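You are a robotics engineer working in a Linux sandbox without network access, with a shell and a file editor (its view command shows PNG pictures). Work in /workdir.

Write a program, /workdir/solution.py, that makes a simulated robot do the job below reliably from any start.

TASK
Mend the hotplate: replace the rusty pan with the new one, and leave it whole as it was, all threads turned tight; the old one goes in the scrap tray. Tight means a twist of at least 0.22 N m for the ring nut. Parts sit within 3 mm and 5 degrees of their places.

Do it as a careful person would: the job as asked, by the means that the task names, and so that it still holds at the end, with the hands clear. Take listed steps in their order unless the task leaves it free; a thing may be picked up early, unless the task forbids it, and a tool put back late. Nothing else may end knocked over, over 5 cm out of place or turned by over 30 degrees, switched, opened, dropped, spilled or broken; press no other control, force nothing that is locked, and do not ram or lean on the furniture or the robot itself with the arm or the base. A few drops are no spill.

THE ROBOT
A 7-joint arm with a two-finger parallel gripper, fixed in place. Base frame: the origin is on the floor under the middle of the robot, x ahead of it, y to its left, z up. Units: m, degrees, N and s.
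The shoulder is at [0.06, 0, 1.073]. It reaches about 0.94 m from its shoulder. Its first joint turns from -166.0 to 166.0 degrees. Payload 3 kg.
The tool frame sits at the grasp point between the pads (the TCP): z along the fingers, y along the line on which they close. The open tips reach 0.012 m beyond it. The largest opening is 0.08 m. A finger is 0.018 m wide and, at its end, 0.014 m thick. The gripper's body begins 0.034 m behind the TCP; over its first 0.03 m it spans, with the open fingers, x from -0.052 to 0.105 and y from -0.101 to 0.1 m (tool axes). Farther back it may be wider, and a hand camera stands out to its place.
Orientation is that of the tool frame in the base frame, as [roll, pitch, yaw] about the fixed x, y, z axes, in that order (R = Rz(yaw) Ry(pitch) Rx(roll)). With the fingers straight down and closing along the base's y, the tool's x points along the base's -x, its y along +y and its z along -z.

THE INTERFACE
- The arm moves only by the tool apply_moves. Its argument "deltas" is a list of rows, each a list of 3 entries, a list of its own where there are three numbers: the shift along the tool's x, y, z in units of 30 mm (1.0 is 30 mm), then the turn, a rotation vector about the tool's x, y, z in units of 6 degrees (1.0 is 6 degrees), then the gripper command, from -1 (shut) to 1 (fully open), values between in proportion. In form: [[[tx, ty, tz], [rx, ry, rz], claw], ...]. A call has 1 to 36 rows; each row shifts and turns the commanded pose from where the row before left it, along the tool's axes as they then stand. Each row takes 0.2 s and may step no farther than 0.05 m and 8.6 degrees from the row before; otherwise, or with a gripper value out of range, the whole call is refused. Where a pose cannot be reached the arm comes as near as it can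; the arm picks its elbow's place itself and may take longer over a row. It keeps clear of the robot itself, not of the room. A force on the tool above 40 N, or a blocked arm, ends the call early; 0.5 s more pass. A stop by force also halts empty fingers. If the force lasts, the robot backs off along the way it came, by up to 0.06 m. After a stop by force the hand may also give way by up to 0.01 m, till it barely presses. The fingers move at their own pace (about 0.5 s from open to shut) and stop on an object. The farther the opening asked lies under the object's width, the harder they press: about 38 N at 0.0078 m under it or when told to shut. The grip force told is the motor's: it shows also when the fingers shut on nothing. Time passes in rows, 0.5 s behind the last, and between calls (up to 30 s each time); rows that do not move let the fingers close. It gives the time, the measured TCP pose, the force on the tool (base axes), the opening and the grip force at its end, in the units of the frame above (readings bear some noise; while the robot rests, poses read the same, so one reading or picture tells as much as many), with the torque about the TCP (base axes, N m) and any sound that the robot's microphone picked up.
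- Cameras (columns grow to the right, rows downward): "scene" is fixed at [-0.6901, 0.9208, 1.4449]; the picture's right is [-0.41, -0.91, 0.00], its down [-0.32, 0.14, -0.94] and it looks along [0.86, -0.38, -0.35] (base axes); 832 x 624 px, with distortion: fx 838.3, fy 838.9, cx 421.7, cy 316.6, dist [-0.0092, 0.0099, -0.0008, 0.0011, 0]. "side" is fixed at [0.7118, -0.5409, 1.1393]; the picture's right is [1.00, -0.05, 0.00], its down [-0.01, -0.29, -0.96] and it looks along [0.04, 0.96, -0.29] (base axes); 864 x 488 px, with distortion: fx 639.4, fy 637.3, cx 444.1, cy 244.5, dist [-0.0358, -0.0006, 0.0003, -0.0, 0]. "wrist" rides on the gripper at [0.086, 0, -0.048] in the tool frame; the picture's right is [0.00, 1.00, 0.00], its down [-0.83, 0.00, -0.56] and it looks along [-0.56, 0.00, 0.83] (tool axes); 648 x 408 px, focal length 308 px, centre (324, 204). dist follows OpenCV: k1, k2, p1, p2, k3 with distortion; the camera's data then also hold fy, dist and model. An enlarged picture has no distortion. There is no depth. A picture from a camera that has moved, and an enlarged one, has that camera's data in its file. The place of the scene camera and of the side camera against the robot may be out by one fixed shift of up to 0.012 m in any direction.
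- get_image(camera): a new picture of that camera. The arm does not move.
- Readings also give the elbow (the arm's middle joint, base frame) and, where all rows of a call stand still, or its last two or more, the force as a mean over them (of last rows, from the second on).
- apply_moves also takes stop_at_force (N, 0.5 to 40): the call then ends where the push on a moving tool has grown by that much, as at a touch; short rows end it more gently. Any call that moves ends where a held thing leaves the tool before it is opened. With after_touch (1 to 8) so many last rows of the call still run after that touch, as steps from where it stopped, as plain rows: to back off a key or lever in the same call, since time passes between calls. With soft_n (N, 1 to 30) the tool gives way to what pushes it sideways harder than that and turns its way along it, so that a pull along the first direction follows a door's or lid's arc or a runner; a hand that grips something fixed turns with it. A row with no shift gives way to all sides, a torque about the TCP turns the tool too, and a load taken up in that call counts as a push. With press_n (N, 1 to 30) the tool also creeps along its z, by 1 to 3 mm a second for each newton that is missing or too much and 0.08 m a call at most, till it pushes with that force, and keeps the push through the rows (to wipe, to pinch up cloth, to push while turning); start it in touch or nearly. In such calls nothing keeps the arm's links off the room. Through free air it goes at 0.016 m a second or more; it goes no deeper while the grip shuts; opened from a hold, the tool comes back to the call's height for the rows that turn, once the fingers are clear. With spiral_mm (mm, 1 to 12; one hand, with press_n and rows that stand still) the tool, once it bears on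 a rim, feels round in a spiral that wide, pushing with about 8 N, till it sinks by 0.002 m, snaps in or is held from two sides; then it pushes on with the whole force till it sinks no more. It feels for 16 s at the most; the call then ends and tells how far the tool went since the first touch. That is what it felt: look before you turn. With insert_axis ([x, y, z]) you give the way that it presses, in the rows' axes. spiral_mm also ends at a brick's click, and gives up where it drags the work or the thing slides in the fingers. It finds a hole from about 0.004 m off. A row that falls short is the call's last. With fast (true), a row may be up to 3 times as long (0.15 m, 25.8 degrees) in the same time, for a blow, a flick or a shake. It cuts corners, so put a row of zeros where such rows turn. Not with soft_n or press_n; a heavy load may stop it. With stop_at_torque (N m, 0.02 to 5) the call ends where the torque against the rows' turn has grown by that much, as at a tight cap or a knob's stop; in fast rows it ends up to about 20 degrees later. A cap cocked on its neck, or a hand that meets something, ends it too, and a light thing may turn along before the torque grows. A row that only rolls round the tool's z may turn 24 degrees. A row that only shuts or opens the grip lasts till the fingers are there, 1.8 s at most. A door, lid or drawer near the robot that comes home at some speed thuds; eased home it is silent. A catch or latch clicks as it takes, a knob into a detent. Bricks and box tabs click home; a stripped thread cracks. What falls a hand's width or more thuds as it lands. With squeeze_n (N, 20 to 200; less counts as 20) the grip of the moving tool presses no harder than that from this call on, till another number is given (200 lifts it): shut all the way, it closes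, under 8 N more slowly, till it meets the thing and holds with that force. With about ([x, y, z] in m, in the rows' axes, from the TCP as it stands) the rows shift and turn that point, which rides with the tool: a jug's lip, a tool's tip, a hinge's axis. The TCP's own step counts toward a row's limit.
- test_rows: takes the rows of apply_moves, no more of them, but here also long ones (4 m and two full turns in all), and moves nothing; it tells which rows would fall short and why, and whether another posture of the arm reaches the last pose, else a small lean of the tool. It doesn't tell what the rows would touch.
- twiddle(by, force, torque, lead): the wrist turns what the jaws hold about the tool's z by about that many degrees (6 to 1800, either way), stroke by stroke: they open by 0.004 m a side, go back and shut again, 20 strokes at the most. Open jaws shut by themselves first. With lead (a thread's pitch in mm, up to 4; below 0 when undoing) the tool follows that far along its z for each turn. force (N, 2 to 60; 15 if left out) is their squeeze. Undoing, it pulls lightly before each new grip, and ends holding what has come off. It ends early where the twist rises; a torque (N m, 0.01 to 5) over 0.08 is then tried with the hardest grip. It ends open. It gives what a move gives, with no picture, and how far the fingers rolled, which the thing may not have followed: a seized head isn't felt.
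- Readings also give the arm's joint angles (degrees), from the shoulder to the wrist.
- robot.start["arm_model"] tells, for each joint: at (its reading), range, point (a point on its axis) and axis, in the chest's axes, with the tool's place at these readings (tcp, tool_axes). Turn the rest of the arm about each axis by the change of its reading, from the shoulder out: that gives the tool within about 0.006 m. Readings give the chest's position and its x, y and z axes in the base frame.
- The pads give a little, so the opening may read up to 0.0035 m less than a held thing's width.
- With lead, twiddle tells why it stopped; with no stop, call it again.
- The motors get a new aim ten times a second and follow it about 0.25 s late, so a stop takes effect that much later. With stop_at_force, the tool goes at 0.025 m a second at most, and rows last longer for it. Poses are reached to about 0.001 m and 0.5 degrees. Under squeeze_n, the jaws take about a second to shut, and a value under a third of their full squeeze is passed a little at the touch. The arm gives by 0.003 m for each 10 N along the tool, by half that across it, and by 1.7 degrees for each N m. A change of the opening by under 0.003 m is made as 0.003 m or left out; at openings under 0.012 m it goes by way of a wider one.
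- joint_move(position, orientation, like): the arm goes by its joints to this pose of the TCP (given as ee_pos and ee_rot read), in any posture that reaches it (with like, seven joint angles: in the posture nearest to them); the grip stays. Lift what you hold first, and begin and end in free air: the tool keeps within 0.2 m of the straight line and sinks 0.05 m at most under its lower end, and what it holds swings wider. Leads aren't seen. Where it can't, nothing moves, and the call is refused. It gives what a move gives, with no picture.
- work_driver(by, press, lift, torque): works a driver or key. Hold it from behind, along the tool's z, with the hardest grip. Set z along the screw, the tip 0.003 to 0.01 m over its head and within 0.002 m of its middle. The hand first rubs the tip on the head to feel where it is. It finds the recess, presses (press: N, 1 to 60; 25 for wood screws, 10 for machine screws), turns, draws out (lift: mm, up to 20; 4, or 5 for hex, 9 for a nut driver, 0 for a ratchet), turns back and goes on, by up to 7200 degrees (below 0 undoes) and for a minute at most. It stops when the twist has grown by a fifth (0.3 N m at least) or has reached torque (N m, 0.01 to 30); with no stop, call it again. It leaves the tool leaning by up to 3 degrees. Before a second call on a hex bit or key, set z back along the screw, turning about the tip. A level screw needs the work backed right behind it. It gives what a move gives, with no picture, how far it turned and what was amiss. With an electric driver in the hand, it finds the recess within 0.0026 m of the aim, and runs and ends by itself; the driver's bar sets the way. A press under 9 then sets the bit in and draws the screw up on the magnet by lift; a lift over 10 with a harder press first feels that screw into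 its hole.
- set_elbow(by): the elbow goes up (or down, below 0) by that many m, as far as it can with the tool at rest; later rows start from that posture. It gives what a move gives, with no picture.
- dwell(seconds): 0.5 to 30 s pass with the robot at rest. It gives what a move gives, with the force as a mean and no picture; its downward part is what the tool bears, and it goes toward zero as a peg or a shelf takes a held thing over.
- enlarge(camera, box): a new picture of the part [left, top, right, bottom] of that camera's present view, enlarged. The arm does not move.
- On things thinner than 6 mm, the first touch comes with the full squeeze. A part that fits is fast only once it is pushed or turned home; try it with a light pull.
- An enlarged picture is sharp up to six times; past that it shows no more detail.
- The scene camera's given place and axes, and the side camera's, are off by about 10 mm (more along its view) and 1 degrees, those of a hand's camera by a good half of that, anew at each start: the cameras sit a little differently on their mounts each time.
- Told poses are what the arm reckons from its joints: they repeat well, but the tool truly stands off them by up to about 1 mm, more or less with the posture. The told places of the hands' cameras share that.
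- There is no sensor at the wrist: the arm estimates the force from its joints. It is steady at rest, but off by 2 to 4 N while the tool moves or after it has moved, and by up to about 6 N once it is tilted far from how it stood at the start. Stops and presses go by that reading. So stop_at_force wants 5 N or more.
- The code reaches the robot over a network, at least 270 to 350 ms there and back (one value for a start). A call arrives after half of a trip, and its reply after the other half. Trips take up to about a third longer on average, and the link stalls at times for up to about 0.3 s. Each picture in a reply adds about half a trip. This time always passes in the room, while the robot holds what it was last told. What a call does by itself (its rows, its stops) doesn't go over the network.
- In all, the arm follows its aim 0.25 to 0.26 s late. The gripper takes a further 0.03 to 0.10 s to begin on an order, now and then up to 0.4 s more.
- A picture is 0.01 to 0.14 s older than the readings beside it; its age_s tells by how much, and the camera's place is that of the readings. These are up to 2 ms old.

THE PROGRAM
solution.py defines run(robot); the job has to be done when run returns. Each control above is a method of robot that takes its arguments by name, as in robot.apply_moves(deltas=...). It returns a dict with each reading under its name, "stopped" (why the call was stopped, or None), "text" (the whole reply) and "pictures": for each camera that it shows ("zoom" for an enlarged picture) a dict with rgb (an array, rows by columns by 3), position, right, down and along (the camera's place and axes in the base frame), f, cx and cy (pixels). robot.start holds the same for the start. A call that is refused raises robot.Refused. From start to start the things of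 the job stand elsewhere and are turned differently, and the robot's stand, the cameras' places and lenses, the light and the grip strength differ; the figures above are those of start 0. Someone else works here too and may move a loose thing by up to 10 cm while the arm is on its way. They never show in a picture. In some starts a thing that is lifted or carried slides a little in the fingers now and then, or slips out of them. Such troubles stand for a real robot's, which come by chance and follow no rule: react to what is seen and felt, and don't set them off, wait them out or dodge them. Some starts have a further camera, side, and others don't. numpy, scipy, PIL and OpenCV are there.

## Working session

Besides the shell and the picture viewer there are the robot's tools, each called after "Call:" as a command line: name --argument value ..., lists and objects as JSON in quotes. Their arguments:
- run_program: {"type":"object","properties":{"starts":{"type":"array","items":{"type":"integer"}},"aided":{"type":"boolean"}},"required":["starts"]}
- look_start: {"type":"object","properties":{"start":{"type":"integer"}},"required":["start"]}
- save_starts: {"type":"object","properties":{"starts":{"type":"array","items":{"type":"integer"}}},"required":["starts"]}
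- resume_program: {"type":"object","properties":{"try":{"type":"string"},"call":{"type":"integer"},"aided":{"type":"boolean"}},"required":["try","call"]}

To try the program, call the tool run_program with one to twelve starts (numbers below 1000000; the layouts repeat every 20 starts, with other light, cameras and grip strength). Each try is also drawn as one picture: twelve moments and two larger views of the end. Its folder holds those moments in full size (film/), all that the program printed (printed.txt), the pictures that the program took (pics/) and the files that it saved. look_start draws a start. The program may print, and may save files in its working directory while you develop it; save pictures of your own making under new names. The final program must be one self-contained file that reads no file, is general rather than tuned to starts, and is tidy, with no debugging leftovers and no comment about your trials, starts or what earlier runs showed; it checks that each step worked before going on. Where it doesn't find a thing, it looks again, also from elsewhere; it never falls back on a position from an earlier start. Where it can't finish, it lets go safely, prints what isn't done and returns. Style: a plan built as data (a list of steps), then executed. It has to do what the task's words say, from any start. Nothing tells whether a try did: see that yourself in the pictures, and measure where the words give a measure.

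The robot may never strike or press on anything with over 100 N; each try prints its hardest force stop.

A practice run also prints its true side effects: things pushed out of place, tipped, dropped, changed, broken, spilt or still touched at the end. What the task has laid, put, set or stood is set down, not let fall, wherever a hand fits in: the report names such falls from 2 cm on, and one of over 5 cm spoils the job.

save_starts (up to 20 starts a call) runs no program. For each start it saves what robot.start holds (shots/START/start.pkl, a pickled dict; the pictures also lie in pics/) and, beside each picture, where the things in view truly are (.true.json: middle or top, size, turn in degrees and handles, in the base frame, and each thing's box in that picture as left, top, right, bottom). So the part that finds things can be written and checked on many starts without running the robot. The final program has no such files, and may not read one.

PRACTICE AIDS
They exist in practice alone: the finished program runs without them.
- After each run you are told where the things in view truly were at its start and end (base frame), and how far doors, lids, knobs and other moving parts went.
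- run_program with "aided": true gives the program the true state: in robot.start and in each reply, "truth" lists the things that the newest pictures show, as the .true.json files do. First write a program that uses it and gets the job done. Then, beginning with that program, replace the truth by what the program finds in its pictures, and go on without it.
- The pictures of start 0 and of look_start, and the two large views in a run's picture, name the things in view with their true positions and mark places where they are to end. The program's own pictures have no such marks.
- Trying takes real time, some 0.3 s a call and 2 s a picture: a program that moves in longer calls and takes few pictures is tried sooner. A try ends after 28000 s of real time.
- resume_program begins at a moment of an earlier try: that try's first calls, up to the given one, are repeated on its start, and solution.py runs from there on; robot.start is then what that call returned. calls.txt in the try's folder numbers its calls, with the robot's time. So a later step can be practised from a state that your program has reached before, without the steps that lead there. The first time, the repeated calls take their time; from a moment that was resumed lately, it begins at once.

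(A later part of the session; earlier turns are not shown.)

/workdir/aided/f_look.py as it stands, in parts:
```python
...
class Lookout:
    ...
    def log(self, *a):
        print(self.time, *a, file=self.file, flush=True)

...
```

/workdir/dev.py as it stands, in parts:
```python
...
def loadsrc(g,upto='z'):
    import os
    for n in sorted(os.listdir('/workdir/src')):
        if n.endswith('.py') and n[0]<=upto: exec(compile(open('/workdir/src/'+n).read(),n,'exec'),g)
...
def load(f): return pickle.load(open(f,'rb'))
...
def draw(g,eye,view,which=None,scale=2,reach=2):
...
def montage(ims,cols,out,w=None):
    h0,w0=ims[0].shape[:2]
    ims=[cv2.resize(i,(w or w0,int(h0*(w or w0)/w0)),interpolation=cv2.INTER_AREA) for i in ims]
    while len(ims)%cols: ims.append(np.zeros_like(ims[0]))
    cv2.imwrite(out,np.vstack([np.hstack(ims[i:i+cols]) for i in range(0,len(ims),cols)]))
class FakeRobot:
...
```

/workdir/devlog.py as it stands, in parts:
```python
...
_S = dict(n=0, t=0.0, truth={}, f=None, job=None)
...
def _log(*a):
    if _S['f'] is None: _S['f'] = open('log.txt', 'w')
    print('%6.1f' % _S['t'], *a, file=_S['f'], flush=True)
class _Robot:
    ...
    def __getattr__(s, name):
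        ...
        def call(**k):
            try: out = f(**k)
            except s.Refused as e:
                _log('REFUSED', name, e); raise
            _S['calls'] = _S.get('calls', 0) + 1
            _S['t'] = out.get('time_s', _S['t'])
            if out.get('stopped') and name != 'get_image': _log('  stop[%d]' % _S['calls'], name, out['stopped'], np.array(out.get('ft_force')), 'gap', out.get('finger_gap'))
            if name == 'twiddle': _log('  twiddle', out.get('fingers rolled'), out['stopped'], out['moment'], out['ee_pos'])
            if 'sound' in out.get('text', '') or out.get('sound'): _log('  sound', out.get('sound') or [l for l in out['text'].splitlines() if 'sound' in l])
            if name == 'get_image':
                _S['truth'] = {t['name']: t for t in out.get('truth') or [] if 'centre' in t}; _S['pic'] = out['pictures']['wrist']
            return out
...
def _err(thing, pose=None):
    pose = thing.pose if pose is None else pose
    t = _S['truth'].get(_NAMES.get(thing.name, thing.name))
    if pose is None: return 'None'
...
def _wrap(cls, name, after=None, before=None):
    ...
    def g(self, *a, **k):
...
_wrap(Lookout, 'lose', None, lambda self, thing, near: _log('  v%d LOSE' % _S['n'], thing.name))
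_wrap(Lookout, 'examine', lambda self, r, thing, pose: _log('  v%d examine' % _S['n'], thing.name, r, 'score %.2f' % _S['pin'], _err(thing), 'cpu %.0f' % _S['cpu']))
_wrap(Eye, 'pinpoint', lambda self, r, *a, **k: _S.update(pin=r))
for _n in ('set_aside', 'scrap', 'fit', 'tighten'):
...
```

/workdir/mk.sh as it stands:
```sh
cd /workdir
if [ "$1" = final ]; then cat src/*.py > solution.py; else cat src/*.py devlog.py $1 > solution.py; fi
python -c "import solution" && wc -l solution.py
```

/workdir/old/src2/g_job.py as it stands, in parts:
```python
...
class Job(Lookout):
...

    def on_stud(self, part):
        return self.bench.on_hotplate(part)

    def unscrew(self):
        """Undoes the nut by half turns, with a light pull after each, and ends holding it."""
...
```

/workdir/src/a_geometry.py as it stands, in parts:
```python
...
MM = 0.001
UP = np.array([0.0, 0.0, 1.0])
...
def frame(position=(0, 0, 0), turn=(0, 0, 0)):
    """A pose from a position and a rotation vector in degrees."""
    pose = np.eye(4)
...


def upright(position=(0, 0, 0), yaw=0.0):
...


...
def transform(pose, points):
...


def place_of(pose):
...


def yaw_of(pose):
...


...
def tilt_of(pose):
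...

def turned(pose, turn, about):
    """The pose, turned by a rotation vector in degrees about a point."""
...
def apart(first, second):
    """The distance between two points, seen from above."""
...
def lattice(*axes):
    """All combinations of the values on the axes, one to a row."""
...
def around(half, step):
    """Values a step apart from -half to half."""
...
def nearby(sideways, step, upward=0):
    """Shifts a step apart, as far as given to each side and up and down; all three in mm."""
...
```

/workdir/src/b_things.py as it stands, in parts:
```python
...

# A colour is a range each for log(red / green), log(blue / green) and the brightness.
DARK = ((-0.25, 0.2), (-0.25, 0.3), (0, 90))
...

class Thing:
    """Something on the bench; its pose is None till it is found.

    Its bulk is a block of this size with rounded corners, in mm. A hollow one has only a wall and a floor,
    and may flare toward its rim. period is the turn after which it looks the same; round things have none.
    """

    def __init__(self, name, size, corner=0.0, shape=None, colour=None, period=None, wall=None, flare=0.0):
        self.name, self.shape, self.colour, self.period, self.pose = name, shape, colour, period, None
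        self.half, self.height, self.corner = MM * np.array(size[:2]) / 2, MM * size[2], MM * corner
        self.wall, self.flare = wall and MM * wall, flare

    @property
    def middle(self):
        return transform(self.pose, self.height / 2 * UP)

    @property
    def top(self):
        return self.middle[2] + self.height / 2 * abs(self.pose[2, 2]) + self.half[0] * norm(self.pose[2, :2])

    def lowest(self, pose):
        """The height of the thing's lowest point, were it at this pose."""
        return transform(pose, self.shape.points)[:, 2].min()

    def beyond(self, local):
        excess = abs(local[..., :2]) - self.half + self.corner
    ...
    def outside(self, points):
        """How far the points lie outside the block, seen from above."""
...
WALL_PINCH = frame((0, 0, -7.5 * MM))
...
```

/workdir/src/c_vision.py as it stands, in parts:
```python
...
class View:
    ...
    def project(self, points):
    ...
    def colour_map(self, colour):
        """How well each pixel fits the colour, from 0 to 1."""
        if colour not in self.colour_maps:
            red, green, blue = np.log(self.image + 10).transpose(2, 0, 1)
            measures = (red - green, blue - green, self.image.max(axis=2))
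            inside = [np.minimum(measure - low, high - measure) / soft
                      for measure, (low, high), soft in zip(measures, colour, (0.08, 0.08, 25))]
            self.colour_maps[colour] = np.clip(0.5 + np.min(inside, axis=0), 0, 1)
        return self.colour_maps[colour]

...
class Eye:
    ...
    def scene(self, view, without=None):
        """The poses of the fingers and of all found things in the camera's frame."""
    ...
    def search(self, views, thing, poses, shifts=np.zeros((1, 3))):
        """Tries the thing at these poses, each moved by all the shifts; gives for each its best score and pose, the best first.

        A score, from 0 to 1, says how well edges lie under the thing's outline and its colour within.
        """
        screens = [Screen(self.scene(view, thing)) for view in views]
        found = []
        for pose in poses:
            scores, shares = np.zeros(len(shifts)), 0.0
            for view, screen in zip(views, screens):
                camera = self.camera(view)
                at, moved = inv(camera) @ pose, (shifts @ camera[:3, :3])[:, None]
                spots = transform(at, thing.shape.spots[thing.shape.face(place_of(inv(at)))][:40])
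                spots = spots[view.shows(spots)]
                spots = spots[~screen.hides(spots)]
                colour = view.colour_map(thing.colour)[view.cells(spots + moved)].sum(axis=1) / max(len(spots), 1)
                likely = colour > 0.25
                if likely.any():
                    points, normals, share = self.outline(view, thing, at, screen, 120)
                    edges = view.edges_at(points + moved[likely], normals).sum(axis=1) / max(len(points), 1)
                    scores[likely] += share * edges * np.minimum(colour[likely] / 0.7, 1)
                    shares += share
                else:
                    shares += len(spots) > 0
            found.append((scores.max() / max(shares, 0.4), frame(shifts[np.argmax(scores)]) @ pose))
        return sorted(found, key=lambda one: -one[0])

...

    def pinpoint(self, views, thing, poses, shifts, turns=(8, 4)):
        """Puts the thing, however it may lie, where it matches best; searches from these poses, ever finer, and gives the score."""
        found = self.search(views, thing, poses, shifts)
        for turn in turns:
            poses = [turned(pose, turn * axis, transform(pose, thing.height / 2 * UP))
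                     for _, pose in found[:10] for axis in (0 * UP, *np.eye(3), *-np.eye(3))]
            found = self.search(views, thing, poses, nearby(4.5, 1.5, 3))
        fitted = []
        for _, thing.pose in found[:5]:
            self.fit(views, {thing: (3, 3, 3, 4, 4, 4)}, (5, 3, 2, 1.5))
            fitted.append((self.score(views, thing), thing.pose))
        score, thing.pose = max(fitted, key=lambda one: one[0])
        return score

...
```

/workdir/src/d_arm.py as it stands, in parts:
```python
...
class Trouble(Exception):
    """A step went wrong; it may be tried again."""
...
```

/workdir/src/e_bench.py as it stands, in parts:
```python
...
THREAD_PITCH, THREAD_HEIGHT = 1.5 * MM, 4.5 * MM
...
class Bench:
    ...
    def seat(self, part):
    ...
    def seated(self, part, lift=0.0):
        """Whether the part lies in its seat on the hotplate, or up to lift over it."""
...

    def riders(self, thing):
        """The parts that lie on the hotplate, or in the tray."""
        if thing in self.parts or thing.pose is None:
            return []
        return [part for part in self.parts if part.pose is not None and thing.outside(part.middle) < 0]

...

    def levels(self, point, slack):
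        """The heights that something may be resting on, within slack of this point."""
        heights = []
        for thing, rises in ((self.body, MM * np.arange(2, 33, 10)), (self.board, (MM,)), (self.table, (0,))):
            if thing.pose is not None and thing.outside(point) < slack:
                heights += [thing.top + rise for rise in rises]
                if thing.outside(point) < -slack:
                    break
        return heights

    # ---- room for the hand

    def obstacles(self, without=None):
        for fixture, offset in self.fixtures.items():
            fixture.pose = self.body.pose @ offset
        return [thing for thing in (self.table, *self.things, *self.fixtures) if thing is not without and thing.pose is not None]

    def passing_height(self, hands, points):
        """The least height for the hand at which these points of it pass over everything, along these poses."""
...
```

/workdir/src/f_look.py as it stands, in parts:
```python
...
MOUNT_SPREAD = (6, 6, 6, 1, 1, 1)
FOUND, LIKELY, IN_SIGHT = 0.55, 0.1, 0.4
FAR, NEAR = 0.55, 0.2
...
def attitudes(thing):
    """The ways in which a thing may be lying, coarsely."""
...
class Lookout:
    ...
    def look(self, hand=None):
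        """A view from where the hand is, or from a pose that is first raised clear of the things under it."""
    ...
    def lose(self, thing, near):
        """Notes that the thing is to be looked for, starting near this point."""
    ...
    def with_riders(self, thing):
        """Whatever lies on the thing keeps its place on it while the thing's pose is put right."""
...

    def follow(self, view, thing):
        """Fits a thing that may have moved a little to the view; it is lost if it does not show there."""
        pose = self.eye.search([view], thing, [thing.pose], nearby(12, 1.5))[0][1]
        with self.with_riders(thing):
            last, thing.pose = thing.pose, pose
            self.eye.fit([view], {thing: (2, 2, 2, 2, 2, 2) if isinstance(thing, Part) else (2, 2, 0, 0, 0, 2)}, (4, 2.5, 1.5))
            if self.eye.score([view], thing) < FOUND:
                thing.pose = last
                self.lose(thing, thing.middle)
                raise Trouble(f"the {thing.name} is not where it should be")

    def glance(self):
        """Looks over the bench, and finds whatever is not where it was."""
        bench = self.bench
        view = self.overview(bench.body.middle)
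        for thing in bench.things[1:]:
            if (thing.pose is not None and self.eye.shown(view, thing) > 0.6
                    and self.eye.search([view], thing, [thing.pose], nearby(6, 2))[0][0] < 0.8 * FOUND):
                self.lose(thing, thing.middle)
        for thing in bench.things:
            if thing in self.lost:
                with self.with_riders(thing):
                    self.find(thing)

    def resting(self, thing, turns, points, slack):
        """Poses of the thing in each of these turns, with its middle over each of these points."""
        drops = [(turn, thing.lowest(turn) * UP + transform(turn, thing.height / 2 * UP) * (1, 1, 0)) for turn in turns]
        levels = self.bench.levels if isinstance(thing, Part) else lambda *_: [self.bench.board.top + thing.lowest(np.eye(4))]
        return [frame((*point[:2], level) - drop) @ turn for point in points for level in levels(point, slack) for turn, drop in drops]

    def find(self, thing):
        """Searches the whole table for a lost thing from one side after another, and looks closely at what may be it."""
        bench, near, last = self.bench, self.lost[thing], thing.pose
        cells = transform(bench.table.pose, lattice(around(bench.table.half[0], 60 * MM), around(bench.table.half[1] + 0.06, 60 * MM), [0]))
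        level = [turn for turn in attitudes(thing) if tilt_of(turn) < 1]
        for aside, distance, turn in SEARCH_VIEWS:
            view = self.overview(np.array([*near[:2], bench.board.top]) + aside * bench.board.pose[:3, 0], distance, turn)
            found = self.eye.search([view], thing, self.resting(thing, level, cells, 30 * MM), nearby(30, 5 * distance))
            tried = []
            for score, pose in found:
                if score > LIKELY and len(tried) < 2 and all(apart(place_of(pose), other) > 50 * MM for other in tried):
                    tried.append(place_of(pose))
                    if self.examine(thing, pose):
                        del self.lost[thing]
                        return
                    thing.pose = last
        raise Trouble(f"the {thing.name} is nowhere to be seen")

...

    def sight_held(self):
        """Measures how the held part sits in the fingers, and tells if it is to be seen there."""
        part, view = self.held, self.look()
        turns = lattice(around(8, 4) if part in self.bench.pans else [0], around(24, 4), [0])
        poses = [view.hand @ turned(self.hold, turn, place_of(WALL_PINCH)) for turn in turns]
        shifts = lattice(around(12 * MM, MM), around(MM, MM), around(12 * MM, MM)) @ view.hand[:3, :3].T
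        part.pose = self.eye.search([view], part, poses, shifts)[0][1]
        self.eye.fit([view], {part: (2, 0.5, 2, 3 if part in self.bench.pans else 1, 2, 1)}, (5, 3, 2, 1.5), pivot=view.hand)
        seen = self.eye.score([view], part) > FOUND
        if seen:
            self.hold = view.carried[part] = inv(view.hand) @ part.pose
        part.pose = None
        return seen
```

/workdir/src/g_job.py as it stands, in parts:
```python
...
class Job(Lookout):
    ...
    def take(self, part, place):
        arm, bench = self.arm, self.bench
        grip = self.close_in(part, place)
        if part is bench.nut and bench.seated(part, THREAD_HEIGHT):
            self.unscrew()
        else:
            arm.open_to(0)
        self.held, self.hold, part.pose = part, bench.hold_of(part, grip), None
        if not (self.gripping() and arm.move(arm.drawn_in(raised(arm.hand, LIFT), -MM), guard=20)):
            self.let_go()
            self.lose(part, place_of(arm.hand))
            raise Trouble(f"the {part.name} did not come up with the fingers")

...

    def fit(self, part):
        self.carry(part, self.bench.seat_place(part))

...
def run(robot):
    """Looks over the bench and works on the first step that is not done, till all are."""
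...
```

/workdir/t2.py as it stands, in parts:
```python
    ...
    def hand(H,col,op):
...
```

```bash
cd /workdir; cat runs/022_start0/log.txt
```

```text
  61.3 survey: mount [ 4.3 -0.6 -2.5] body at [669.4 311.  778. ] tilt 0.0 ERR [  0.4   1.  -15. ] board at [712.  336.9 740.5] tilt 0.0 table [598. 185.]
  67.3   v10 glance hotplate 0.85/0.67 grate 0.91/0.95 cap 0.86/0.64 crown 0.00/0.12 nut 0.00/0.14 pan 0.93/0.66
  87.8   v13 examine scrap tray True score 0.98 at [562.4 498.3 754.6] tilt 1.5 ERR [ 0.4  1.3 -4.4] cpu 1
 109.0   v16 examine new pan True score 0.92 at [815.8 158.  756.2] tilt 0.1 ERR [-1.2  1.   0.2] cpu 1
 109.0 STEP[50] set_aside pot grate
 115.9   v17 follow pot grate score 0.91 shown 0.94 at [669.3 311.1 843.4] tilt 0.2 ERR [-0.7  0.1 -0.6]
 120.8   gripped at tilt 0 roll -33 off [ 0.2  0.3 -0.5]
 124.4   taken gap 7.8
 134.2   v18 held pot grate True score 0.94 shown 0.71 at [397.  677.  803.9] tilt 0.1 ERR [-1.   0.  -0.1] changed [-0.6  0.1  0.1] 0.2
 134.2   lined up tilt 0 roll 28 droop 0.0
 139.4   stop[66] apply_moves stopped in row 1: the force on the tool changed by as much as was asked; the commanded pose now lies on the row's line, as far along as the tool got [ 0.2  0.6 -3.1] gap 0.0078
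 139.4   let go, off [ 0.5 -0.1 -0.1]
 145.0   v19 follow pot grate score 0.94 shown 0.97 at [398.4 677.7 768.4] tilt 0.1 ERR [-1.6 -0.3 -0.6]
 153.5   v20 glance tray 0.94/0.89 hotplate 0.89/0.88 grate 0.78/1.00 cap 0.94/1.00 crown 0.00/0.18 nut 0.00/0.14 pan 0.94/0.83 pan 0.94/1.00
 153.5 STEP[75] set_aside burner cap
 162.2   v21 follow burner cap score 0.93 shown 1.00 at [669.4 311.3 850.1] tilt 0.8 ERR [-0.6  0.3  0.1]
 167.0   gripped at tilt 1 roll -1 off [-0.8  0.5 -1.2]
 171.1   taken gap 55.1
 178.6   v22 held burner cap True score 0.86 shown 0.97 at [841.3  46.  788.9] tilt 0.8 ERR [ 0.3 -0.  -1.1] changed [ 0.6 -0.  -0.5] 0.9
 178.6   lined up tilt 1 roll -48 droop 0.0
 184.1   stop[90] apply_moves stopped in row 1: the force on the tool changed by as much as was asked; the commanded pose now lies on the row's line, as far along as the tool got [ 0.2 -1.1  1.1] gap 0.0551
 184.1   let go, off [ 1.  -0.3 -0.2]
 190.0   v23 follow burner cap score 0.97 shown 1.00 at [842.   46.2 753.5] tilt 0.3 ERR [ 0.   0.2 -1.5]
 199.0   v24 glance tray 0.94/0.89 hotplate 0.90/0.95 grate 0.92/1.00 cap 0.97/1.00 crown 0.95/0.91 nut 0.00/0.14 pan 0.93/0.83 pan 0.94/1.00
 199.0 STEP[100] set_aside flame crown
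 207.7   v25 follow flame crown score 0.95 shown 0.90 at [669.  311.  839.3] tilt 0.9 ERR [-1.  -0.   0.3]
 212.7   gripped at tilt 1 roll -1 off [-0.  -1.4 -0.2]
 216.8   taken gap 53.6
 226.4   v26 held flame crown False score 0.52 shown 0.80 at [242.8 620.7 779.8] tilt 0.3 ERR [-2.2 -0.3  0.8] changed [0. 0. 0.] 0.0
 226.4   lined up tilt 0 roll -58 droop 0.0
 231.9   stop[115] apply_moves stopped in row 1: the force on the tool changed by as much as was asked; the commanded pose now lies on the row's line, as far along as the tool got [-0.1 -0.6  1.1] gap 0.0536
 231.9   let go, off [-0.3  0.1  1. ]
 237.6   v27 follow flame crown score 0.86 shown 1.00 at [242.8 621.3 744.8] tilt 0.6 ERR [-1.2  0.3 -0.2]
 246.3   v28 glance tray 0.94/0.89 hotplate 0.91/0.97 grate 0.89/1.00 cap 0.97/1.00 crown 0.86/0.71 nut 0.93/0.81 pan 0.91/0.88 pan 0.94/1.00
 246.3 STEP[124] set_aside ring nut
 253.7   v29 LOSE ring nut
 253.7 TROUBLE in follow the ring nut is not where it should be
 261.8   v30 glance tray 0.94/0.89 hotplate 0.90/0.99 grate 0.81/1.00 cap 0.96/1.00 crown 0.87/0.76 pan 0.90/0.93 pan 0.94/1.00
 279.2   v33 examine ring nut True score 0.77 at [669.  311.4 821.4] tilt 4.7 ERR [-1.   1.4  0.4] cpu 1
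 279.2 STEP[142] set_aside ring nut
 285.4   v34 follow ring nut score 0.88 shown 0.74 at [669.1 311.1 820.8] tilt 4.3 ERR [-0.9  1.1 -0.2]
 290.2   gripped at tilt 4 roll -20 off [-0.3 -0.5 -0.4]
 293.3   stop[150] apply_moves stopped in row 2: the force on the tool changed by as much as was asked; the commanded pose now lies on the row's line, as far along as the tool got [ 5.4  2.2 -5. ] gap 0.0363
 293.3   let go, off [ 424.9 -310.5   79. ]
 298.4   v34 LOSE ring nut
 298.4 TROUBLE in take the ring nut did not come up with the fingers
 305.8   v35 glance tray 0.95/0.89 hotplate 0.83/0.99 grate 0.79/1.00 cap 0.97/1.00 crown 0.87/0.76 pan 0.89/0.93 pan 0.95/1.00
 321.6   v38 examine ring nut True score 0.94 at [668.9 310.7 820.4] tilt 5.0 ERR [-1.1  0.7 -0.6] cpu 1
 321.6 STEP[167] set_aside ring nut
 327.7   v39 follow ring nut score 0.95 shown 0.75 at [668.8 311.1 820.2] tilt 4.8 ERR [-1.2  1.1 -0.8]
 332.6   gripped at tilt 5 roll 33 off [0.1 0.  0.3]
 336.0   stop[175] apply_moves stopped in row 1: the force on the tool changed by as much as was asked; the commanded pose now lies on the row's line, as far along as the tool got [-2.9  2.4 -6. ] gap 0.0374
 336.0   let go, off [ 425.3 -309.4   77.5]
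 341.1   v39 LOSE ring nut
 341.1 TROUBLE in take the ring nut did not come up with the fingers
 348.5   v40 glance tray 0.95/0.89 hotplate 0.77/0.99 grate 0.82/1.00 cap 0.97/1.00 crown 0.86/0.63 pan 0.91/0.93 pan 0.94/1.00
 364.2   v43 examine ring nut True score 0.93 at [667.7 310.3 819.9] tilt 3.0 ERR [-0.3  0.3 -1.1] cpu 1
 364.2 STEP[192] set_aside ring nut
 370.6   v44 follow ring nut score 0.77 shown 0.75 at [667.4 309.9 821. ] tilt 1.6 ERR [-0.6 -0.1  0. ]
 375.5   gripped at tilt 1 roll 13 off [-0.4 -0.3  0.2]
 391.9   stop[203] apply_moves stopped in row 4: the force on the tool changed by as much as was asked; the commanded pose now lies on the row's line, as far along as the tool got [-1.6 -1.2 -0.6] gap 0.0366
 416.5   stop[211] apply_moves stopped in row 4: the force on the tool changed by as much as was asked; the commanded pose now lies on the row's line, as far along as the tool got [ 4.8 -2.8 -0.1] gap 0.0366
 441.7   stop[219] apply_moves stopped in row 6: the force on the tool changed by as much as was asked; the commanded pose now lies on the row's line, as far along as the tool got [ 3.2 -1.6 -0.8] gap 0.0366
 466.3   stop[227] apply_moves stopped in row 5: the force on the tool changed by as much as was asked; the commanded pose now lies on the row's line, as far along as the tool got [-0.5 -0.4 -1.3] gap 0.0366
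 490.9   stop[235] apply_moves stopped in row 5: the force on the tool changed by as much as was asked; the commanded pose now lies on the row's line, as far along as the tool got [0.3 1.8 0.1] gap 0.0366
 515.2   stop[243] apply_moves stopped in row 5: the force on the tool changed by as much as was asked; the commanded pose now lies on the row's line, as far along as the tool got [-1.1  0.7 -0.7] gap 0.0366
 543.8   taken gap 36.6
 552.6   v45 held ring nut True score 0.93 shown 0.94 at [457.4 440.6 789.4] tilt 0.1 ERR [-0.6 -0.4 -0.6] changed [-1.3  0.1 -1. ] 0.2
 552.6   lined up tilt 0 roll -3 droop 0.0
 558.0   stop[259] apply_moves stopped in row 1: the force on the tool changed by as much as was asked; the commanded pose now lies on the row's line, as far along as the tool got [-0.7  2.1  0.1] gap 0.0363
 558.0   let go, off [ 1.   0.5 -0.4]
 563.6   v46 follow ring nut score 0.94 shown 1.00 at [459.2 441.  754.7] tilt 0.1 ERR [-0.8  0.  -0.3]
 571.3   v47 glance tray 0.95/0.89 hotplate 0.78/0.99 grate 0.82/1.00 cap 0.96/1.00 crown 0.84/0.75 nut 0.86/1.00 pan 0.90/0.93 pan 0.93/1.00
 571.3 STEP[268] scrap rusty pan
 581.7   v48 follow rusty pan score 0.88 shown 0.90 at [667.2 309.5 818.1] tilt 0.1 ERR [ 0.2 -0.5 -0.9]
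 586.6   gripped at tilt 31 roll -5 off [-0.5  1.1  0.9]
 590.2   taken gap 3.7
 598.2   v49 held rusty pan True score 0.89 shown 0.86 at [558.4 498.3 825.8] tilt 16.2 ERR [-0.6  0.3 -0.2] changed [ 0.1 -1.5  0.8] 2.4
 602.4   v50 held rusty pan True score 0.92 shown 0.86 at [559.6 498.5 818.4] tilt 11.0 ERR [-0.4  0.5 -0.6] changed [ 0.  -0.1 -0.1] 0.1
 602.4   lined up tilt 23 roll 38 droop 19.9
 610.1   stop[287] apply_moves stopped in row 2: the force on the tool changed by as much as was asked; the commanded pose now lies on the row's line, as far along as the tool got [ 1.  -0.5  3. ] gap 0.0044
 610.1   let go, off [-0.3  1.   6.6]
 616.1   v51 follow rusty pan score 0.76 shown 1.00 at [563.7 503.2 756.5] tilt 2.0 ERR [ 1.7  3.2 -3.5]
 623.8   v52 glance tray 0.96/0.89 hotplate 0.80/1.00 grate 0.82/1.00 cap 0.97/1.00 crown 0.78/0.75 nut 0.86/1.00 pan 0.90/1.00 pan 0.93/1.00
 623.8 STEP[296] fit new pan
 632.9   v53 follow new pan score 0.89 shown 1.00 at [815.7 158.6 755.7] tilt 0.1 ERR [-1.3  1.6 -0.3]
 637.8   gripped at tilt 31 roll 118 off [-0.2  0.3  0.1]
 641.4   taken gap 2.6
 649.0   v54 held new pan True score 0.68 shown 0.87 at [663.6 309.9 887.4] tilt 1.2 ERR [-4.4  0.9  2.4] changed [-5.   0.2  5. ] 1.0
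 649.0   v54 follow hotplate score 0.56 shown 0.56 at [666.2 312.5 778. ] tilt 0.0 ERR [ -0.8   3.5 -15. ]
 653.3   v55 held new pan True score 0.83 shown 0.87 at [669.2 314.6 890.8] tilt 10.9 ERR [-0.8  0.6 -0.2] changed [ 3.1 -1.1 -3.9] 1.7
 653.3   v55 follow hotplate score 0.58 shown 0.61 at [665.9 312.2 778. ] tilt 0.0 ERR [ -1.1   3.2 -15. ]
 657.6   v56 held new pan True score 0.84 shown 0.87 at [665.1 311.5 883.8] tilt 0.2 ERR [-0.9  0.5 -0.2] changed [-0.   0.  -0.1] 0.1
 657.6   v56 follow hotplate score 0.59 shown 0.60 at [666.  312.3 778. ] tilt 0.0 ERR [ -1.    3.3 -15. ]
 657.6   lined up tilt 34 roll 8 droop 0.0
 664.8   stop[317] apply_moves stopped in row 2: the force on the tool changed by as much as was asked; the commanded pose now lies on the row's line, as far along as the tool got [-0.6 -0.5  0.2] gap 0.0026
 664.8   let go, off [ 0.7 -0.3  0.1]
 670.4   v57 follow new pan score 0.82 shown 0.92 at [666.4 311.5 818.4] tilt 0.1 ERR [-0.6  0.5 -0.6]
 677.5   v58 glance tray 0.97/0.89 hotplate 0.80/0.99 grate 0.82/1.00 cap 0.96/1.00 crown 0.88/0.76 nut 0.87/1.00 pan 0.91/1.00 pan 0.91/0.94
 677.5 STEP[326] fit ring nut
 685.2   v59 follow ring nut score 0.95 shown 1.00 at [458.3 441.4 754.5] tilt 2.4 ERR [-1.7  0.4 -0.5]
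 690.2   gripped at tilt 3 roll -3 off [-0.4  0.3  0.1]
 693.8   taken gap 36.6
 700.4   v60 held ring nut True score 0.95 shown 0.94 at [667.4 312.7 880.5] tilt 2.6 ERR [ 0.4  0.7 -0.5] changed [ 0.5  0.1 -0.4] 2.6
 700.4   v60 follow hotplate score 0.65 shown 0.66 at [667.2 310.7 778. ] tilt 0.0 ERR [  0.2   1.7 -15. ]
 700.4   lined up tilt 3 roll -2 droop 0.0
 706.6   stop[341] apply_moves stopped in row 2: the force on the tool changed by as much as was asked; the commanded pose now lies on the row's line, as far along as the tool got [-0.1  0.3  1.6] gap 0.0366
 706.6   let go, off [-0.2 -0.  -0.5]
 712.4   v61 follow ring nut score 0.60 shown 0.80 at [666.1 310.3 825.9] tilt 1.4 ERR [-0.9  0.3  0.9]
 719.5   v62 glance tray 0.97/0.89 hotplate 0.83/0.97 grate 0.78/1.00 cap 0.97/1.00 crown 0.84/0.67 nut 0.85/0.81 pan 0.91/1.00 pan 0.93/0.89
 719.5 STEP[350] tighten ring nut
 726.5   v63 follow ring nut score 0.59 shown 0.80 at [666.  310.3 825.9] tilt 2.8 ERR [-1.   0.3  0.9]
 731.4   gripped at tilt 3 roll -2 off [-0.5 -0.1 -0.5]
 786.5   twiddle 720.0 None [-0.05, -0.18, -0.3] [0.6661, 0.3104, 0.8306]
 825.6   stop[358] twiddle the twist at the wrist rose to the torque asked for [0.9 0.1 0.2] gap 0.0555
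 825.6   twiddle 355.0 the twist at the wrist rose to the torque asked for [0.1, 0.24, -0.11] [0.6663, 0.3105, 0.8294]
 838.0   stop[359] twiddle the twist at the wrist rose to the torque asked for [ 0.8 -1.3 -0.6] gap 0.0555
 838.0   twiddle 0.0 the twist at the wrist rose to the torque asked for [0.34, 0.05, -0.16] [0.6664, 0.3103, 0.8297]
 843.9   v64 follow ring nut score 0.94 shown 0.73 at [666.3 310.2 820.5] tilt 0.8 ERR [-0.7  0.2 -0.5]
 850.8   v65 glance tray 0.97/0.89 hotplate 0.81/0.97 grate 0.82/1.00 cap 0.96/1.00 crown 0.75/0.65 nut 0.81/0.79 pan 0.91/1.00 pan 0.92/0.89
 850.8 STEP[368] fit flame crown
 859.5   v66 follow flame crown score 0.85 shown 1.00 at [243.1 621.2 744.8] tilt 0.6 ERR [-0.9  0.2 -0.2]
 864.3   gripped at tilt 1 roll -59 off [ 0.4 -0.2 -0.3]
 868.4   taken gap 53.6
 878.0   v67 held flame crown True score 0.92 shown 0.84 at [666.5 310.7 882. ] tilt 0.5 ERR [-0.5  0.7  0. ] changed [-0.3  0.  -1.2] 0.7
 878.0   v67 follow hotplate score 0.64 shown 0.61 at [667.1 310.7 778. ] tilt 0.0 ERR [  0.1   1.7 -15. ]
 878.0   lined up tilt 1 roll -2 droop 0.0
 883.7   stop[383] apply_moves stopped in row 1: the force on the tool changed by as much as was asked; the commanded pose now lies on the row's line, as far along as the tool got [-0.2  0.1  0. ] gap 0.0533
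 883.7   let go, off [ 0.4 -0.6 -0. ]
 889.5   v68 follow flame crown score 0.94 shown 0.91 at [667.5 310.1 838.4] tilt 0.5 ERR [-0.5  1.1 -0.6]
 896.3   v69 glance tray 0.96/0.89 hotplate 0.83/0.96 grate 0.82/1.00 cap 0.97/1.00 crown 0.87/0.92 nut 0.00/0.14 pan 0.91/1.00 pan 0.98/0.84
 896.3 STEP[392] fit burner cap
 906.2   v70 follow burner cap score 0.96 shown 1.00 at [842.3  46.1 753.5] tilt 0.2 ERR [ 0.3  0.1 -1.5]
 911.1   gripped at tilt 0 roll -48 off [-0.2  0.1 -0.2]
 915.2   taken gap 54.8
 922.4   v71 held burner cap True score 0.90 shown 0.96 at [667.6 309.7 892.8] tilt 0.1 ERR [-0.4  0.7 -1.2] changed [0.3 0.1 1.1] 0.1
 922.4   v71 follow hotplate score 0.65 shown 0.62 at [667.1 310.9 778. ] tilt 0.0 ERR [  0.1   1.9 -15. ]
 922.4   lined up tilt 0 roll -2 droop 0.0
 928.1   stop[408] apply_moves stopped in row 1: the force on the tool changed by as much as was asked; the commanded pose now lies on the row's line, as far along as the tool got [ 0.7 -0.1  0.2] gap 0.0548
 928.1   let go, off [ 0.6 -0.4  2.2]
 933.6   v72 follow burner cap score 0.95 shown 1.00 at [668.3 310.1 848.4] tilt 0.8 ERR [ 0.3  1.1 -1.6]
 940.4   v73 glance tray 0.96/0.89 hotplate 0.82/0.88 grate 0.78/1.00 cap 0.94/1.00 crown 0.61/0.27 nut 0.00/0.14 pan 0.90/1.00 pan 0.96/0.84
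 940.4 STEP[417] fit pot grate
 948.7   v74 follow pot grate score 0.94 shown 0.97 at [398.6 677.8 768.4] tilt 0.2 ERR [-1.4 -0.2 -0.6]
 953.6   gripped at tilt 0 roll 28 off [0.2 0.3 0.6]
 957.1   taken gap 7.8
 966.8   v75 held pot grate True score 0.92 shown 0.72 at [666.9 311.5 887.2] tilt 0.5 ERR [-1.1  0.5 -0.8] changed [-0.6  0.1  0.3] 0.7
 966.8   v75 follow hotplate score 0.78 shown 0.64 at [665.2 310.2 778. ] tilt 0.0 ERR [ -1.8   1.2 -15. ]
 966.8   lined up tilt 1 roll -35 droop 0.0
 972.7   stop[433] apply_moves stopped in row 1: the force on the tool changed by as much as was asked; the commanded pose now lies on the row's line, as far along as the tool got [ 0.3 -0.6 -2.4] gap 0.0078
 972.7   let go, off [ 1.   0.7 -0.1]
 978.4   v76 follow pot grate score 0.91 shown 0.94 at [666.5 310.5 843.3] tilt 0.2 ERR [-0.5  0.5 -0.7]
 984.9   v77 glance tray 0.95/0.89 hotplate 0.81/0.67 grate 0.91/0.98 cap 0.89/0.70 crown 0.40/0.18 nut 0.00/0.14 pan 0.90/1.00 pan 0.92/0.68
 990.6 END cpu 44 pictures 77
```

```bash
cd /workdir; cat >> dev.py <<'E'
def state(g,run,n,start=None,before=True):
    """A Job set up as it was when picture n of the run was taken."""
    d=load('%s/v%03d.pkl'%(run,n)); d['rgb']=cv2.imread('%s/v%03d.png'%(run,n))[:,:,::-1]
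    J=g['Job'](FakeRobot(int(run.split('start')[1])%20)); b=J.bench
    for t in [*b.things,b.table,b.backdrop]: t.pose=d['poses'][t.name]
    b.table.half=d['table']; J.eye.mount=d['mount']; names={t.name:t for t in b.things}
    J.held=names.get(d['held']); J.hold=d['hold']; J.lost={names[k]:v for k,v in d['lost'].items()}
    J.view=g['View'](d,d['hand'],d['gap'],[(J.held,J.hold)]*bool(J.held)); J.arm.hand=J.arm.aim=d['hand']; J.arm.gap=d['gap']
    return J,d,names
def crop(g,J,thing,size=70,scale=4,which=None,view=None,bare=False):
    v=view or J.view; im=draw(g,J.eye,v,which or [thing],scale) if not bare else cv2.resize(np.uint8(v.image[:,:,::-1].clip(0,255)),None,fx=scale,fy=scale,interpolation=cv2.INTER_CUBIC)
    c=v.project(g['transform'](J.eye.scene(v)[thing],thing.height/2*g['UP']))*scale
    return cv2.getRectSubPix(im,(2*size*scale,2*size*scale),tuple(map(float,c)))
E
cat > t9.py <<'E'
from dev import *
loadsrc(globals())
ims=[];ims2=[]
for n in (29,34,39,61,64):
    J,d,N=state(globals(),'runs/022_start0',n); t=N['ring nut']
    t.pose=upright(place_of(t.pose))
    ims.append(crop(globals(),J,t,48,bare=True)); ims2.append(crop(globals(),J,t,48))
montage(ims+ims2,5,'/tmp/a.png')
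E
python t9.py
```

```text
(no output)
```

View /tmp/a.png

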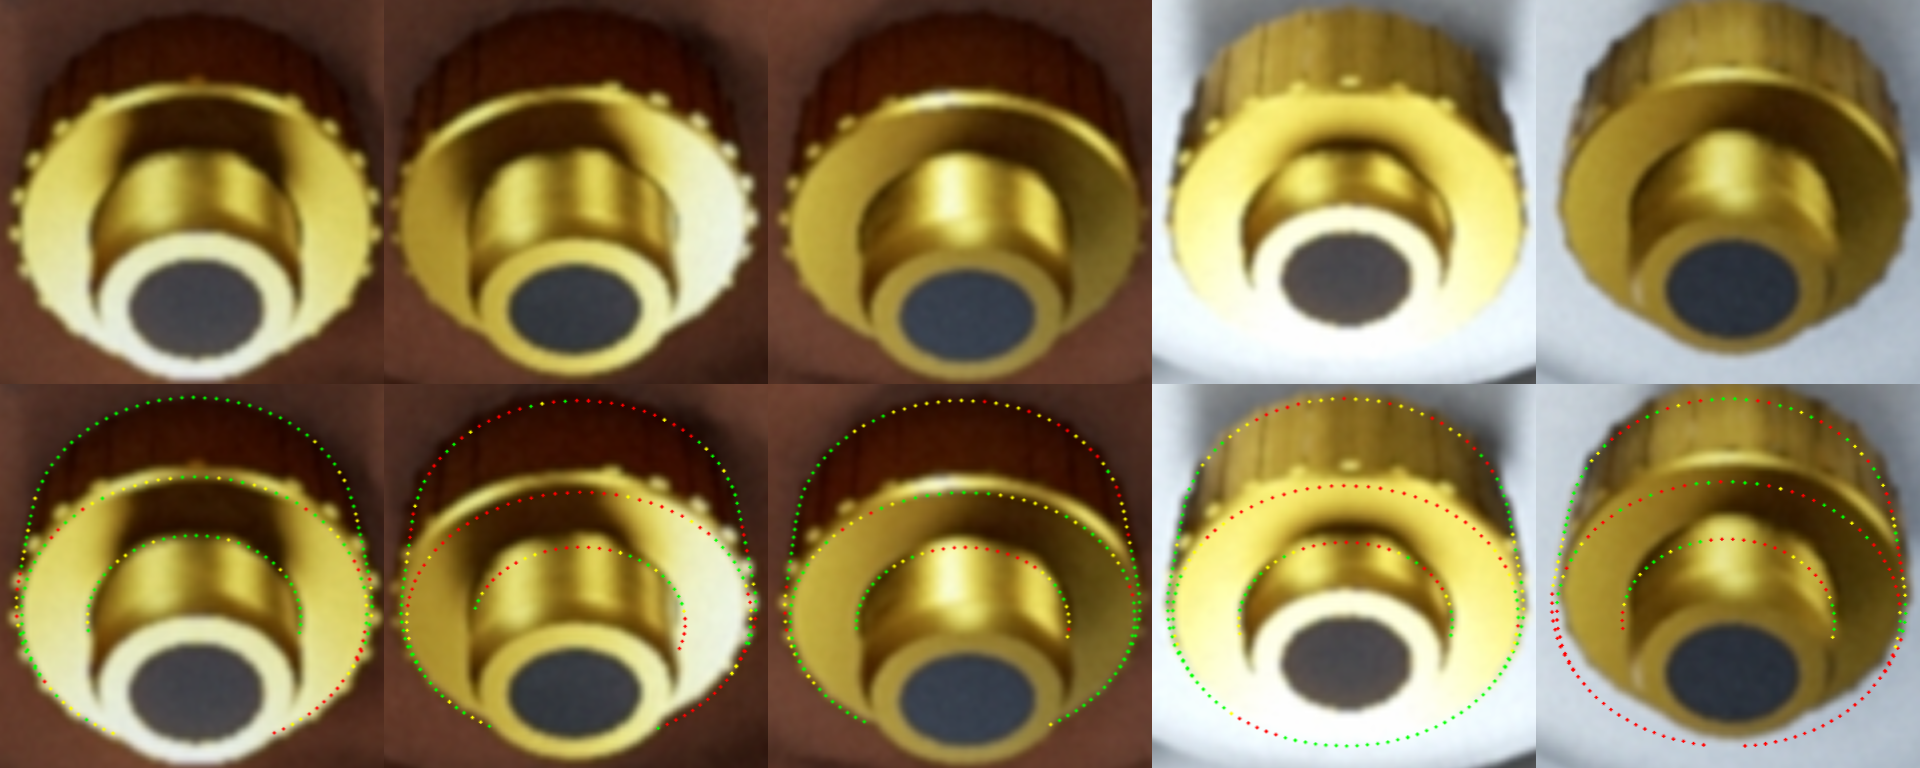

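```bash
cd /workdir; python - <<'E'
def sub(p,old,new):
    s=open(p).read(); assert old in s,(p,old); open(p,'w').write(s.replace(old,new))
def between(p,a,b,new):
    s=open(p).read(); i=s.index(a); j=s.index(b,i) if b else len(s); open(p,'w').write(s[:i]+new+s[j:])
T='src/b_things.py'; V='src/c_vision.py'; B='src/e_bench.py'; L='src/f_look.py'; G='src/g_job.py'
between(T,"# A colour is","class Thing:",'''# A colour is made of shades; a shade is a range each for log(red / green), log(blue / green) and the brightness.
DARK = (((-0.25, 0.2), (-0.25, 0.3), (0, 90)),)
STEEL = (((-0.2, 0.1), (-0.13, 0.22), (70, 400)),)
CREAM = (((-0.08, 0.11), (-0.28, 0.02), (70, 400)),)
RUST = (((0.37, 0.9), (-0.6, -0.08), (15, 200)),)
BRASS = (((-0.1, 1.2), (-3.0, -0.62), (25, 400)), ((-0.15, 0.08), (-3.0, -0.1), (170, 400)))
BLUE = (((-1.2, -0.15), (0.2, 1.2), (25, 400)),)
WOOD = (((0.03, 0.36), (-0.62, -0.13), (110, 400)),)


''')
sub(T,'''    def lowest(self, pose):''','''    @property
    def floor(self):
        """The height at which another thing rests on or in this one."""
        return self.pose[2, 3] + self.wall if self.wall else self.top

    def lowest(self, pose):''')
sub(V,'''            inside = [np.minimum(measure - low, high - measure) / soft
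                      for measure, (low, high), soft in zip(measures, colour, (0.08, 0.08, 25))]
            self.colour_maps[colour] = np.clip(0.5 + np.min(inside, axis=0), 0, 1)''','''            inside = [[np.minimum(measure - low, high - measure) / soft
                       for measure, (low, high), soft in zip(measures, shade, (0.08, 0.08, 25))] for shade in colour]
            self.colour_maps[colour] = np.clip(0.5 + np.min(inside, axis=1).max(axis=0), 0, 1)''')
sub(V,"likely = colour > 0.25","likely = colour > 0.2")
sub(V,"np.minimum(colour[likely] / 0.7, 1)","np.minimum(colour[likely] / 0.55, 1)")
between(V,"    def pinpoint(","    def fit(",'''    def best_fit(self, views, thing, poses, spread, pivot=None):
        """Fits the thing from each of the poses, and gives the best score and pose."""
        last, fitted = thing.pose, []
        for thing.pose in poses:
            self.fit(views, {thing: spread}, (4, 2.5, 1.5, 1.5), pivot=pivot)
            fitted.append((self.score(views, thing), thing.pose))
        thing.pose = last
        return max(fitted, key=lambda one: one[0])

    def pinpoint(self, views, thing, poses, shifts):
        """Searches from these poses with ever finer turns, and gives the best score and pose, however aslant."""
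        found = self.search(views, thing, poses, shifts)
        for turn in (8, 4):
            poses = [turned(pose, turn * axis, transform(pose, thing.height / 2 * UP))
                     for _, pose in found[:10] for axis in (0 * UP, *np.eye(3), *-np.eye(3))]
            found = self.search(views, thing, poses, nearby(4.5, 1.5, 3))
        return self.best_fit(views, thing, [pose for _, pose in found[:5]], (3, 3, 3, 4, 4, 4))

''')
between(B,"    def levels(","    # ---- room for the hand",'''    def levels(self, thing, point, slack):
        """The heights at which the thing may be resting, within slack of this point."""
        heights, is_part = [], thing in self.parts
        if is_part and apart(point, self.body.middle) < slack + 10 * MM:
            heights += [self.seat(thing)[2, 3] + lift for lift in {0, THREAD_HEIGHT * (thing is self.nut)}]
        for under in (*self.pans, self.tray, self.body, self.board, self.table)[0 if is_part else -2:]:
            if under is not thing and under.pose is not None and under.outside(point) < slack:
                heights.append(under.floor)
                if under.outside(point) < -slack:
                    break
        return heights

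''')
sub(B,'''    def riders(self''','''    def on_stud(self, part):
        return apart(part.middle, self.body.middle) < 6 * MM and part.top < self.body.top + 28 * MM

    def riders(self''')
sub(G,"if part is bench.nut and bench.seated(part, THREAD_HEIGHT):","if part is bench.nut and bench.on_stud(part):")
between(L,"    def follow(","    def glance(",'''    def lying_flat(self, views, thing, pose, sideways, turn):
        """The best score and pose for the thing lying flat on what is under it, within so many mm and degrees of this pose."""
        yaws = yaw_of(pose) + around(turn * bool(thing.period), 2)
        levels = self.bench.levels(thing, place_of(pose), sideways * MM)
        poses = [upright((*pose[:2, 3], level), yaw) for level in levels or [pose[2, 3]] for yaw in yaws]
        found = self.eye.search(views, thing, poses, nearby(sideways, 1.5))
        return self.eye.best_fit(views, thing, [pose for _, pose in found[:3]], (2, 2, 0.4, 0, 0, 2))

    def follow(self, view, thing):
        """Fits a thing that may have moved a little to the view; it is lost if it does not show there."""
        score, pose = self.lying_flat([view], thing, thing.pose, 12, 6)
        if score < SURE and thing is not self.bench.body:
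            slanted = self.eye.pinpoint([view], thing, [thing.pose], nearby(12, 1.5, 3))
            score, pose = slanted if slanted[0] > score + SLANT_DOUBT else (score, pose)
        if score < FOUND:
            self.lose(thing, thing.middle)
            raise Trouble(f"the {thing.name} is not where it should be")
        with self.with_riders(thing):
            thing.pose = pose

''')
sub(L,"FOUND, LIKELY, IN_SIGHT = 0.55, 0.1, 0.4","LIKELY, FOUND, SURE, SLANT_DOUBT, IN_SIGHT = 0.1, 0.55, 0.8, 0.12, 0.4")
between(L,"    def resting(","    def find(",'''    def resting(self, thing, turns, points, slack):
        """Poses of the thing in each of these turns, with its middle over each of these points."""
        drops = [(turn, (thing.lowest(turn) - thing.lowest(np.eye(4))) * UP + transform(turn, thing.height / 2 * UP) * (1, 1, 0)) for turn in turns]
        return [frame((*point[:2], level) - drop) @ turn
                for point in points for level in self.bench.levels(thing, point, slack) for turn, drop in drops]

''')
between(L,'''        level = [turn for turn in attitudes(thing) if tilt_of(turn) < 1]
        for turns in''',"    def sight_held",'''        score, pose = self.lying_flat(views, thing, pose, 24, (thing.period or 0) / 2)
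        if score < SURE and thing in self.bench.parts:
            slanted = self.eye.pinpoint(views, thing, self.resting(thing, attitudes(thing), [middle], 30 * MM), nearby(24, 3, 6))
            score, pose = slanted if slanted[0] > score + SLANT_DOUBT else (score, pose)
        thing.pose = pose
        return score > FOUND

''')
between(L,"    def sight_held",None,'''    def sight_held(self):
        """Measures how the held part sits in the fingers, and tells if it is to be seen there."""
        part, view = self.held, self.look()
        is_pan = part in self.bench.pans
        poses = [view.hand @ turned(self.hold, turn, place_of(WALL_PINCH)) for turn in lattice(around(4 * is_pan, 4), around(24, 4), [0])]
        shifts = lattice(around(12 * MM, MM), around(MM, MM), around(12 * MM, MM)) @ view.hand[:3, :3].T
        poses = [view.hand @ self.hold] + [pose for _, pose in self.eye.search([view], part, poses, shifts)[:4]]
        score, pose = self.eye.best_fit([view], part, poses, (2, 0.5, 2, 3 if is_pan else 1, 2, 1), view.hand)
        if score > FOUND:
            self.hold = view.carried[part] = inv(view.hand) @ pose
        return score > FOUND
''')
sub('devlog.py',"_wrap(Eye, 'pinpoint', lambda self, r, *a, **k: _S.update(pin=r))","_wrap(Eye, 'pinpoint', lambda self, r, v, thing, *a: _log('     slanted %.2f' % r[0], _err(thing, r[1])))\n_wrap(Lookout, 'lying_flat', lambda self, r, *a: _S.update(pin=r[0]))")
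sub('devlog.py',"r, 'score %.2f' % _S['pin']","r, 'flat %.2f' % _S['pin']")
sub('devlog.py',"name, out['stopped'], np.array","name, out['stopped'][:52], np.array")
sub('devlog.py',"if out.get('stopped') and name != 'get_image':","if out.get('stopped') and name != 'get_image' and 'as much as was asked' not in out['stopped']:")
E
cat > t10.py <<'E'
from dev import *
loadsrc(globals())
np.set_printoptions(precision=1,suppress=True,linewidth=200)
import re
run=sys.argv[1]; only=set(map(int,sys.argv[2:]))
for line in open(run+'/log.txt'):
    m=re.search(r'v(\d+) (follow|held|LOSE) ([a-z ]+?)( score| True| False|$)',line.strip())
    if not m or (only and int(m[1]) not in only): continue
    J,d,N=state(globals(),run,int(m[1])); t=N[m[3]]; t0=time.time()
    if t.pose is None and m[2]!='held': continue
    J.look=lambda hand=None:J.view
    if m[2]=='held':
        ok=J.sight_held(); t.pose=J.view.hand@J.hold
    else:
        if J.held: J.sight_held()
        try: J.follow(J.view,t)
        except Trouble as e: print(m[1],e); continue
    tr=d['truth'].get(t.name)
    print(m[1],m[2],t.name,'%.2f'%J.eye.score([J.view],t),'tilt %.1f yaw %.1f'%(tilt_of(t.pose),yaw_of(t.pose)),tr and (t.middle-tr['centre'])/MM,'%.1fs'%(time.time()-t0))
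E
python t10.py runs/022_start0
```

```text
17 follow pot grate 0.91 tilt 0.0 yaw -3.8 [-0.7  0.  -0.5] 0.3s
18 held pot grate 0.94 tilt 0.1 yaw 90.0 [-1.   0.  -0.1] 0.3s
19 follow pot grate 0.95 tilt 0.0 yaw 90.5 [-1.6 -0.4 -0.5] 0.2s
21 follow burner cap 0.94 tilt 0.0 yaw -4.1 [-0.5  0.2 -0.3] 0.1s
22 held burner cap 0.86 tilt 0.8 yaw -74.8 [ 0.2  0.  -1.1] 0.3s
23 follow burner cap 0.97 tilt 0.0 yaw -74.9 [-0.2  0.5 -1. ] 0.1s
25 follow flame crown 0.95 tilt 0.0 yaw -4.0 [-0.9  0.2 -0.5] 0.2s
26 held flame crown 0.68 tilt 1.2 yaw -15.1 [-1.3  0.1  0.4] 0.3s
27 follow flame crown 0.95 tilt 0.0 yaw -14.8 [-1.2  0.3 -0.3] 0.1s
29 LOSE ring nut 0.95 tilt 0.0 yaw -4.0 [-0.7  1.2 -0.3] 0.2s
34 follow ring nut 0.92 tilt 0.0 yaw -8.1 [-0.9  1.1 -0.3] 0.2s
34 LOSE ring nut 0.92 tilt 0.0 yaw -8.1 [-0.9  1.1 -0.3] 0.2s
39 follow ring nut 0.94 tilt 0.0 yaw 0.0 [-1.4  0.8 -0.4] 0.2s
39 LOSE ring nut 0.94 tilt 0.0 yaw 0.0 [-1.4  0.8 -0.4] 0.2s
44 follow ring nut 0.92 tilt 0.0 yaw -4.3 [-0.4 -0.  -0.2] 0.2s
45 held ring nut 0.93 tilt 0.1 yaw -0.0 [-0.5 -0.4 -0.6] 0.4s
46 follow ring nut 0.94 tilt 0.0 yaw 0.2 [-0.8  0.1 -0.4] 0.1s
48 follow rusty pan 0.88 tilt 0.0 yaw -3.1 [ 0.2 -0.5 -0.8] 0.2s
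49 held rusty pan 0.89 tilt 16.2 yaw 56.4 [-0.6  0.3 -0.2] 0.6s
50 held rusty pan 0.92 tilt 11.0 yaw 56.6 [-0.4  0.5 -0.6] 0.7s
51 follow rusty pan 0.87 tilt 0.3 yaw 53.3 [-0.3 -0.7 -0.5] 0.4s
53 follow new pan 0.90 tilt 0.0 yaw 8.1 [-1.3  1.6 -0.3] 0.1s
54 held new pan 0.87 tilt 2.9 yaw -78.8 [-0.2  0.6 -0. ] 0.6s
54 follow hotplate 0.89 tilt 0.0 yaw -52.0 [ -0.5   1.6 -14.9] 0.7s
55 held new pan 0.83 tilt 10.9 yaw -78.5 [-0.8  0.6 -0.2] 0.6s
55 follow hotplate 0.88 tilt 0.0 yaw -52.0 [ -0.3   1.6 -15.1] 0.7s
56 held new pan 0.84 tilt 0.2 yaw -79.3 [-0.9  0.5 -0.2] 0.6s
56 follow hotplate 0.87 tilt 0.0 yaw -52.0 [ -0.5   1.6 -14.8] 0.7s
57 follow new pan 0.82 tilt 0.0 yaw -79.0 [-0.6  0.6 -0.6] 0.2s
59 follow ring nut 0.94 tilt 0.0 yaw 0.3 [-1.4  0.6 -0.4] 0.1s
60 held ring nut 0.95 tilt 2.6 yaw -19.5 [ 0.4  0.7 -0.5] 0.3s
60 follow hotplate 0.88 tilt 0.0 yaw -52.0 [ -0.2   1.4 -14.8] 0.4s
61 follow ring nut 0.83 tilt 0.0 yaw -19.7 [-0.7  0.5  0.1] 0.2s
63 follow ring nut 0.84 tilt 0.0 yaw -19.7 [-0.7  0.5  0.1] 0.2s
64 follow ring nut 0.94 tilt 0.0 yaw -4.6 [-0.6  0.4 -0.6] 0.2s
66 follow flame crown 0.95 tilt 0.0 yaw -14.9 [-0.9  0.2 -0.3] 0.1s
67 held flame crown 0.92 tilt 0.6 yaw -4.9 [-0.6  0.7  0. ] 0.3s
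67 follow hotplate 0.90 tilt 0.0 yaw -51.9 [ -0.4   1.7 -14.9] 0.4s
68 follow flame crown 0.95 tilt 0.0 yaw -5.0 [-0.6  1.  -0.5] 0.2s
70 follow burner cap 0.96 tilt 0.0 yaw -75.0 [ 0.1  0.3 -1. ] 0.1s
71 held burner cap 0.90 tilt 0.5 yaw -4.9 [-0.9  0.5 -0.9] 0.3s
71 follow hotplate 0.90 tilt 0.0 yaw -51.9 [ -0.3   1.7 -14.8] 0.4s
72 follow burner cap 0.95 tilt 0.0 yaw -4.9 [-0.3  0.9 -0.7] 0.1s
74 follow pot grate 0.94 tilt 0.0 yaw 90.4 [-1.4 -0.2 -0.6] 0.2s
75 held pot grate 0.92 tilt 0.5 yaw -5.1 [-1.1  0.5 -0.8] 0.3s
75 follow hotplate 0.88 tilt 0.0 yaw -52.0 [ -0.6   1.3 -14.9] 0.4s
76 follow pot grate 0.91 tilt 0.0 yaw -6.1 [-0.5  0.5 -0.5] 0.2s
```

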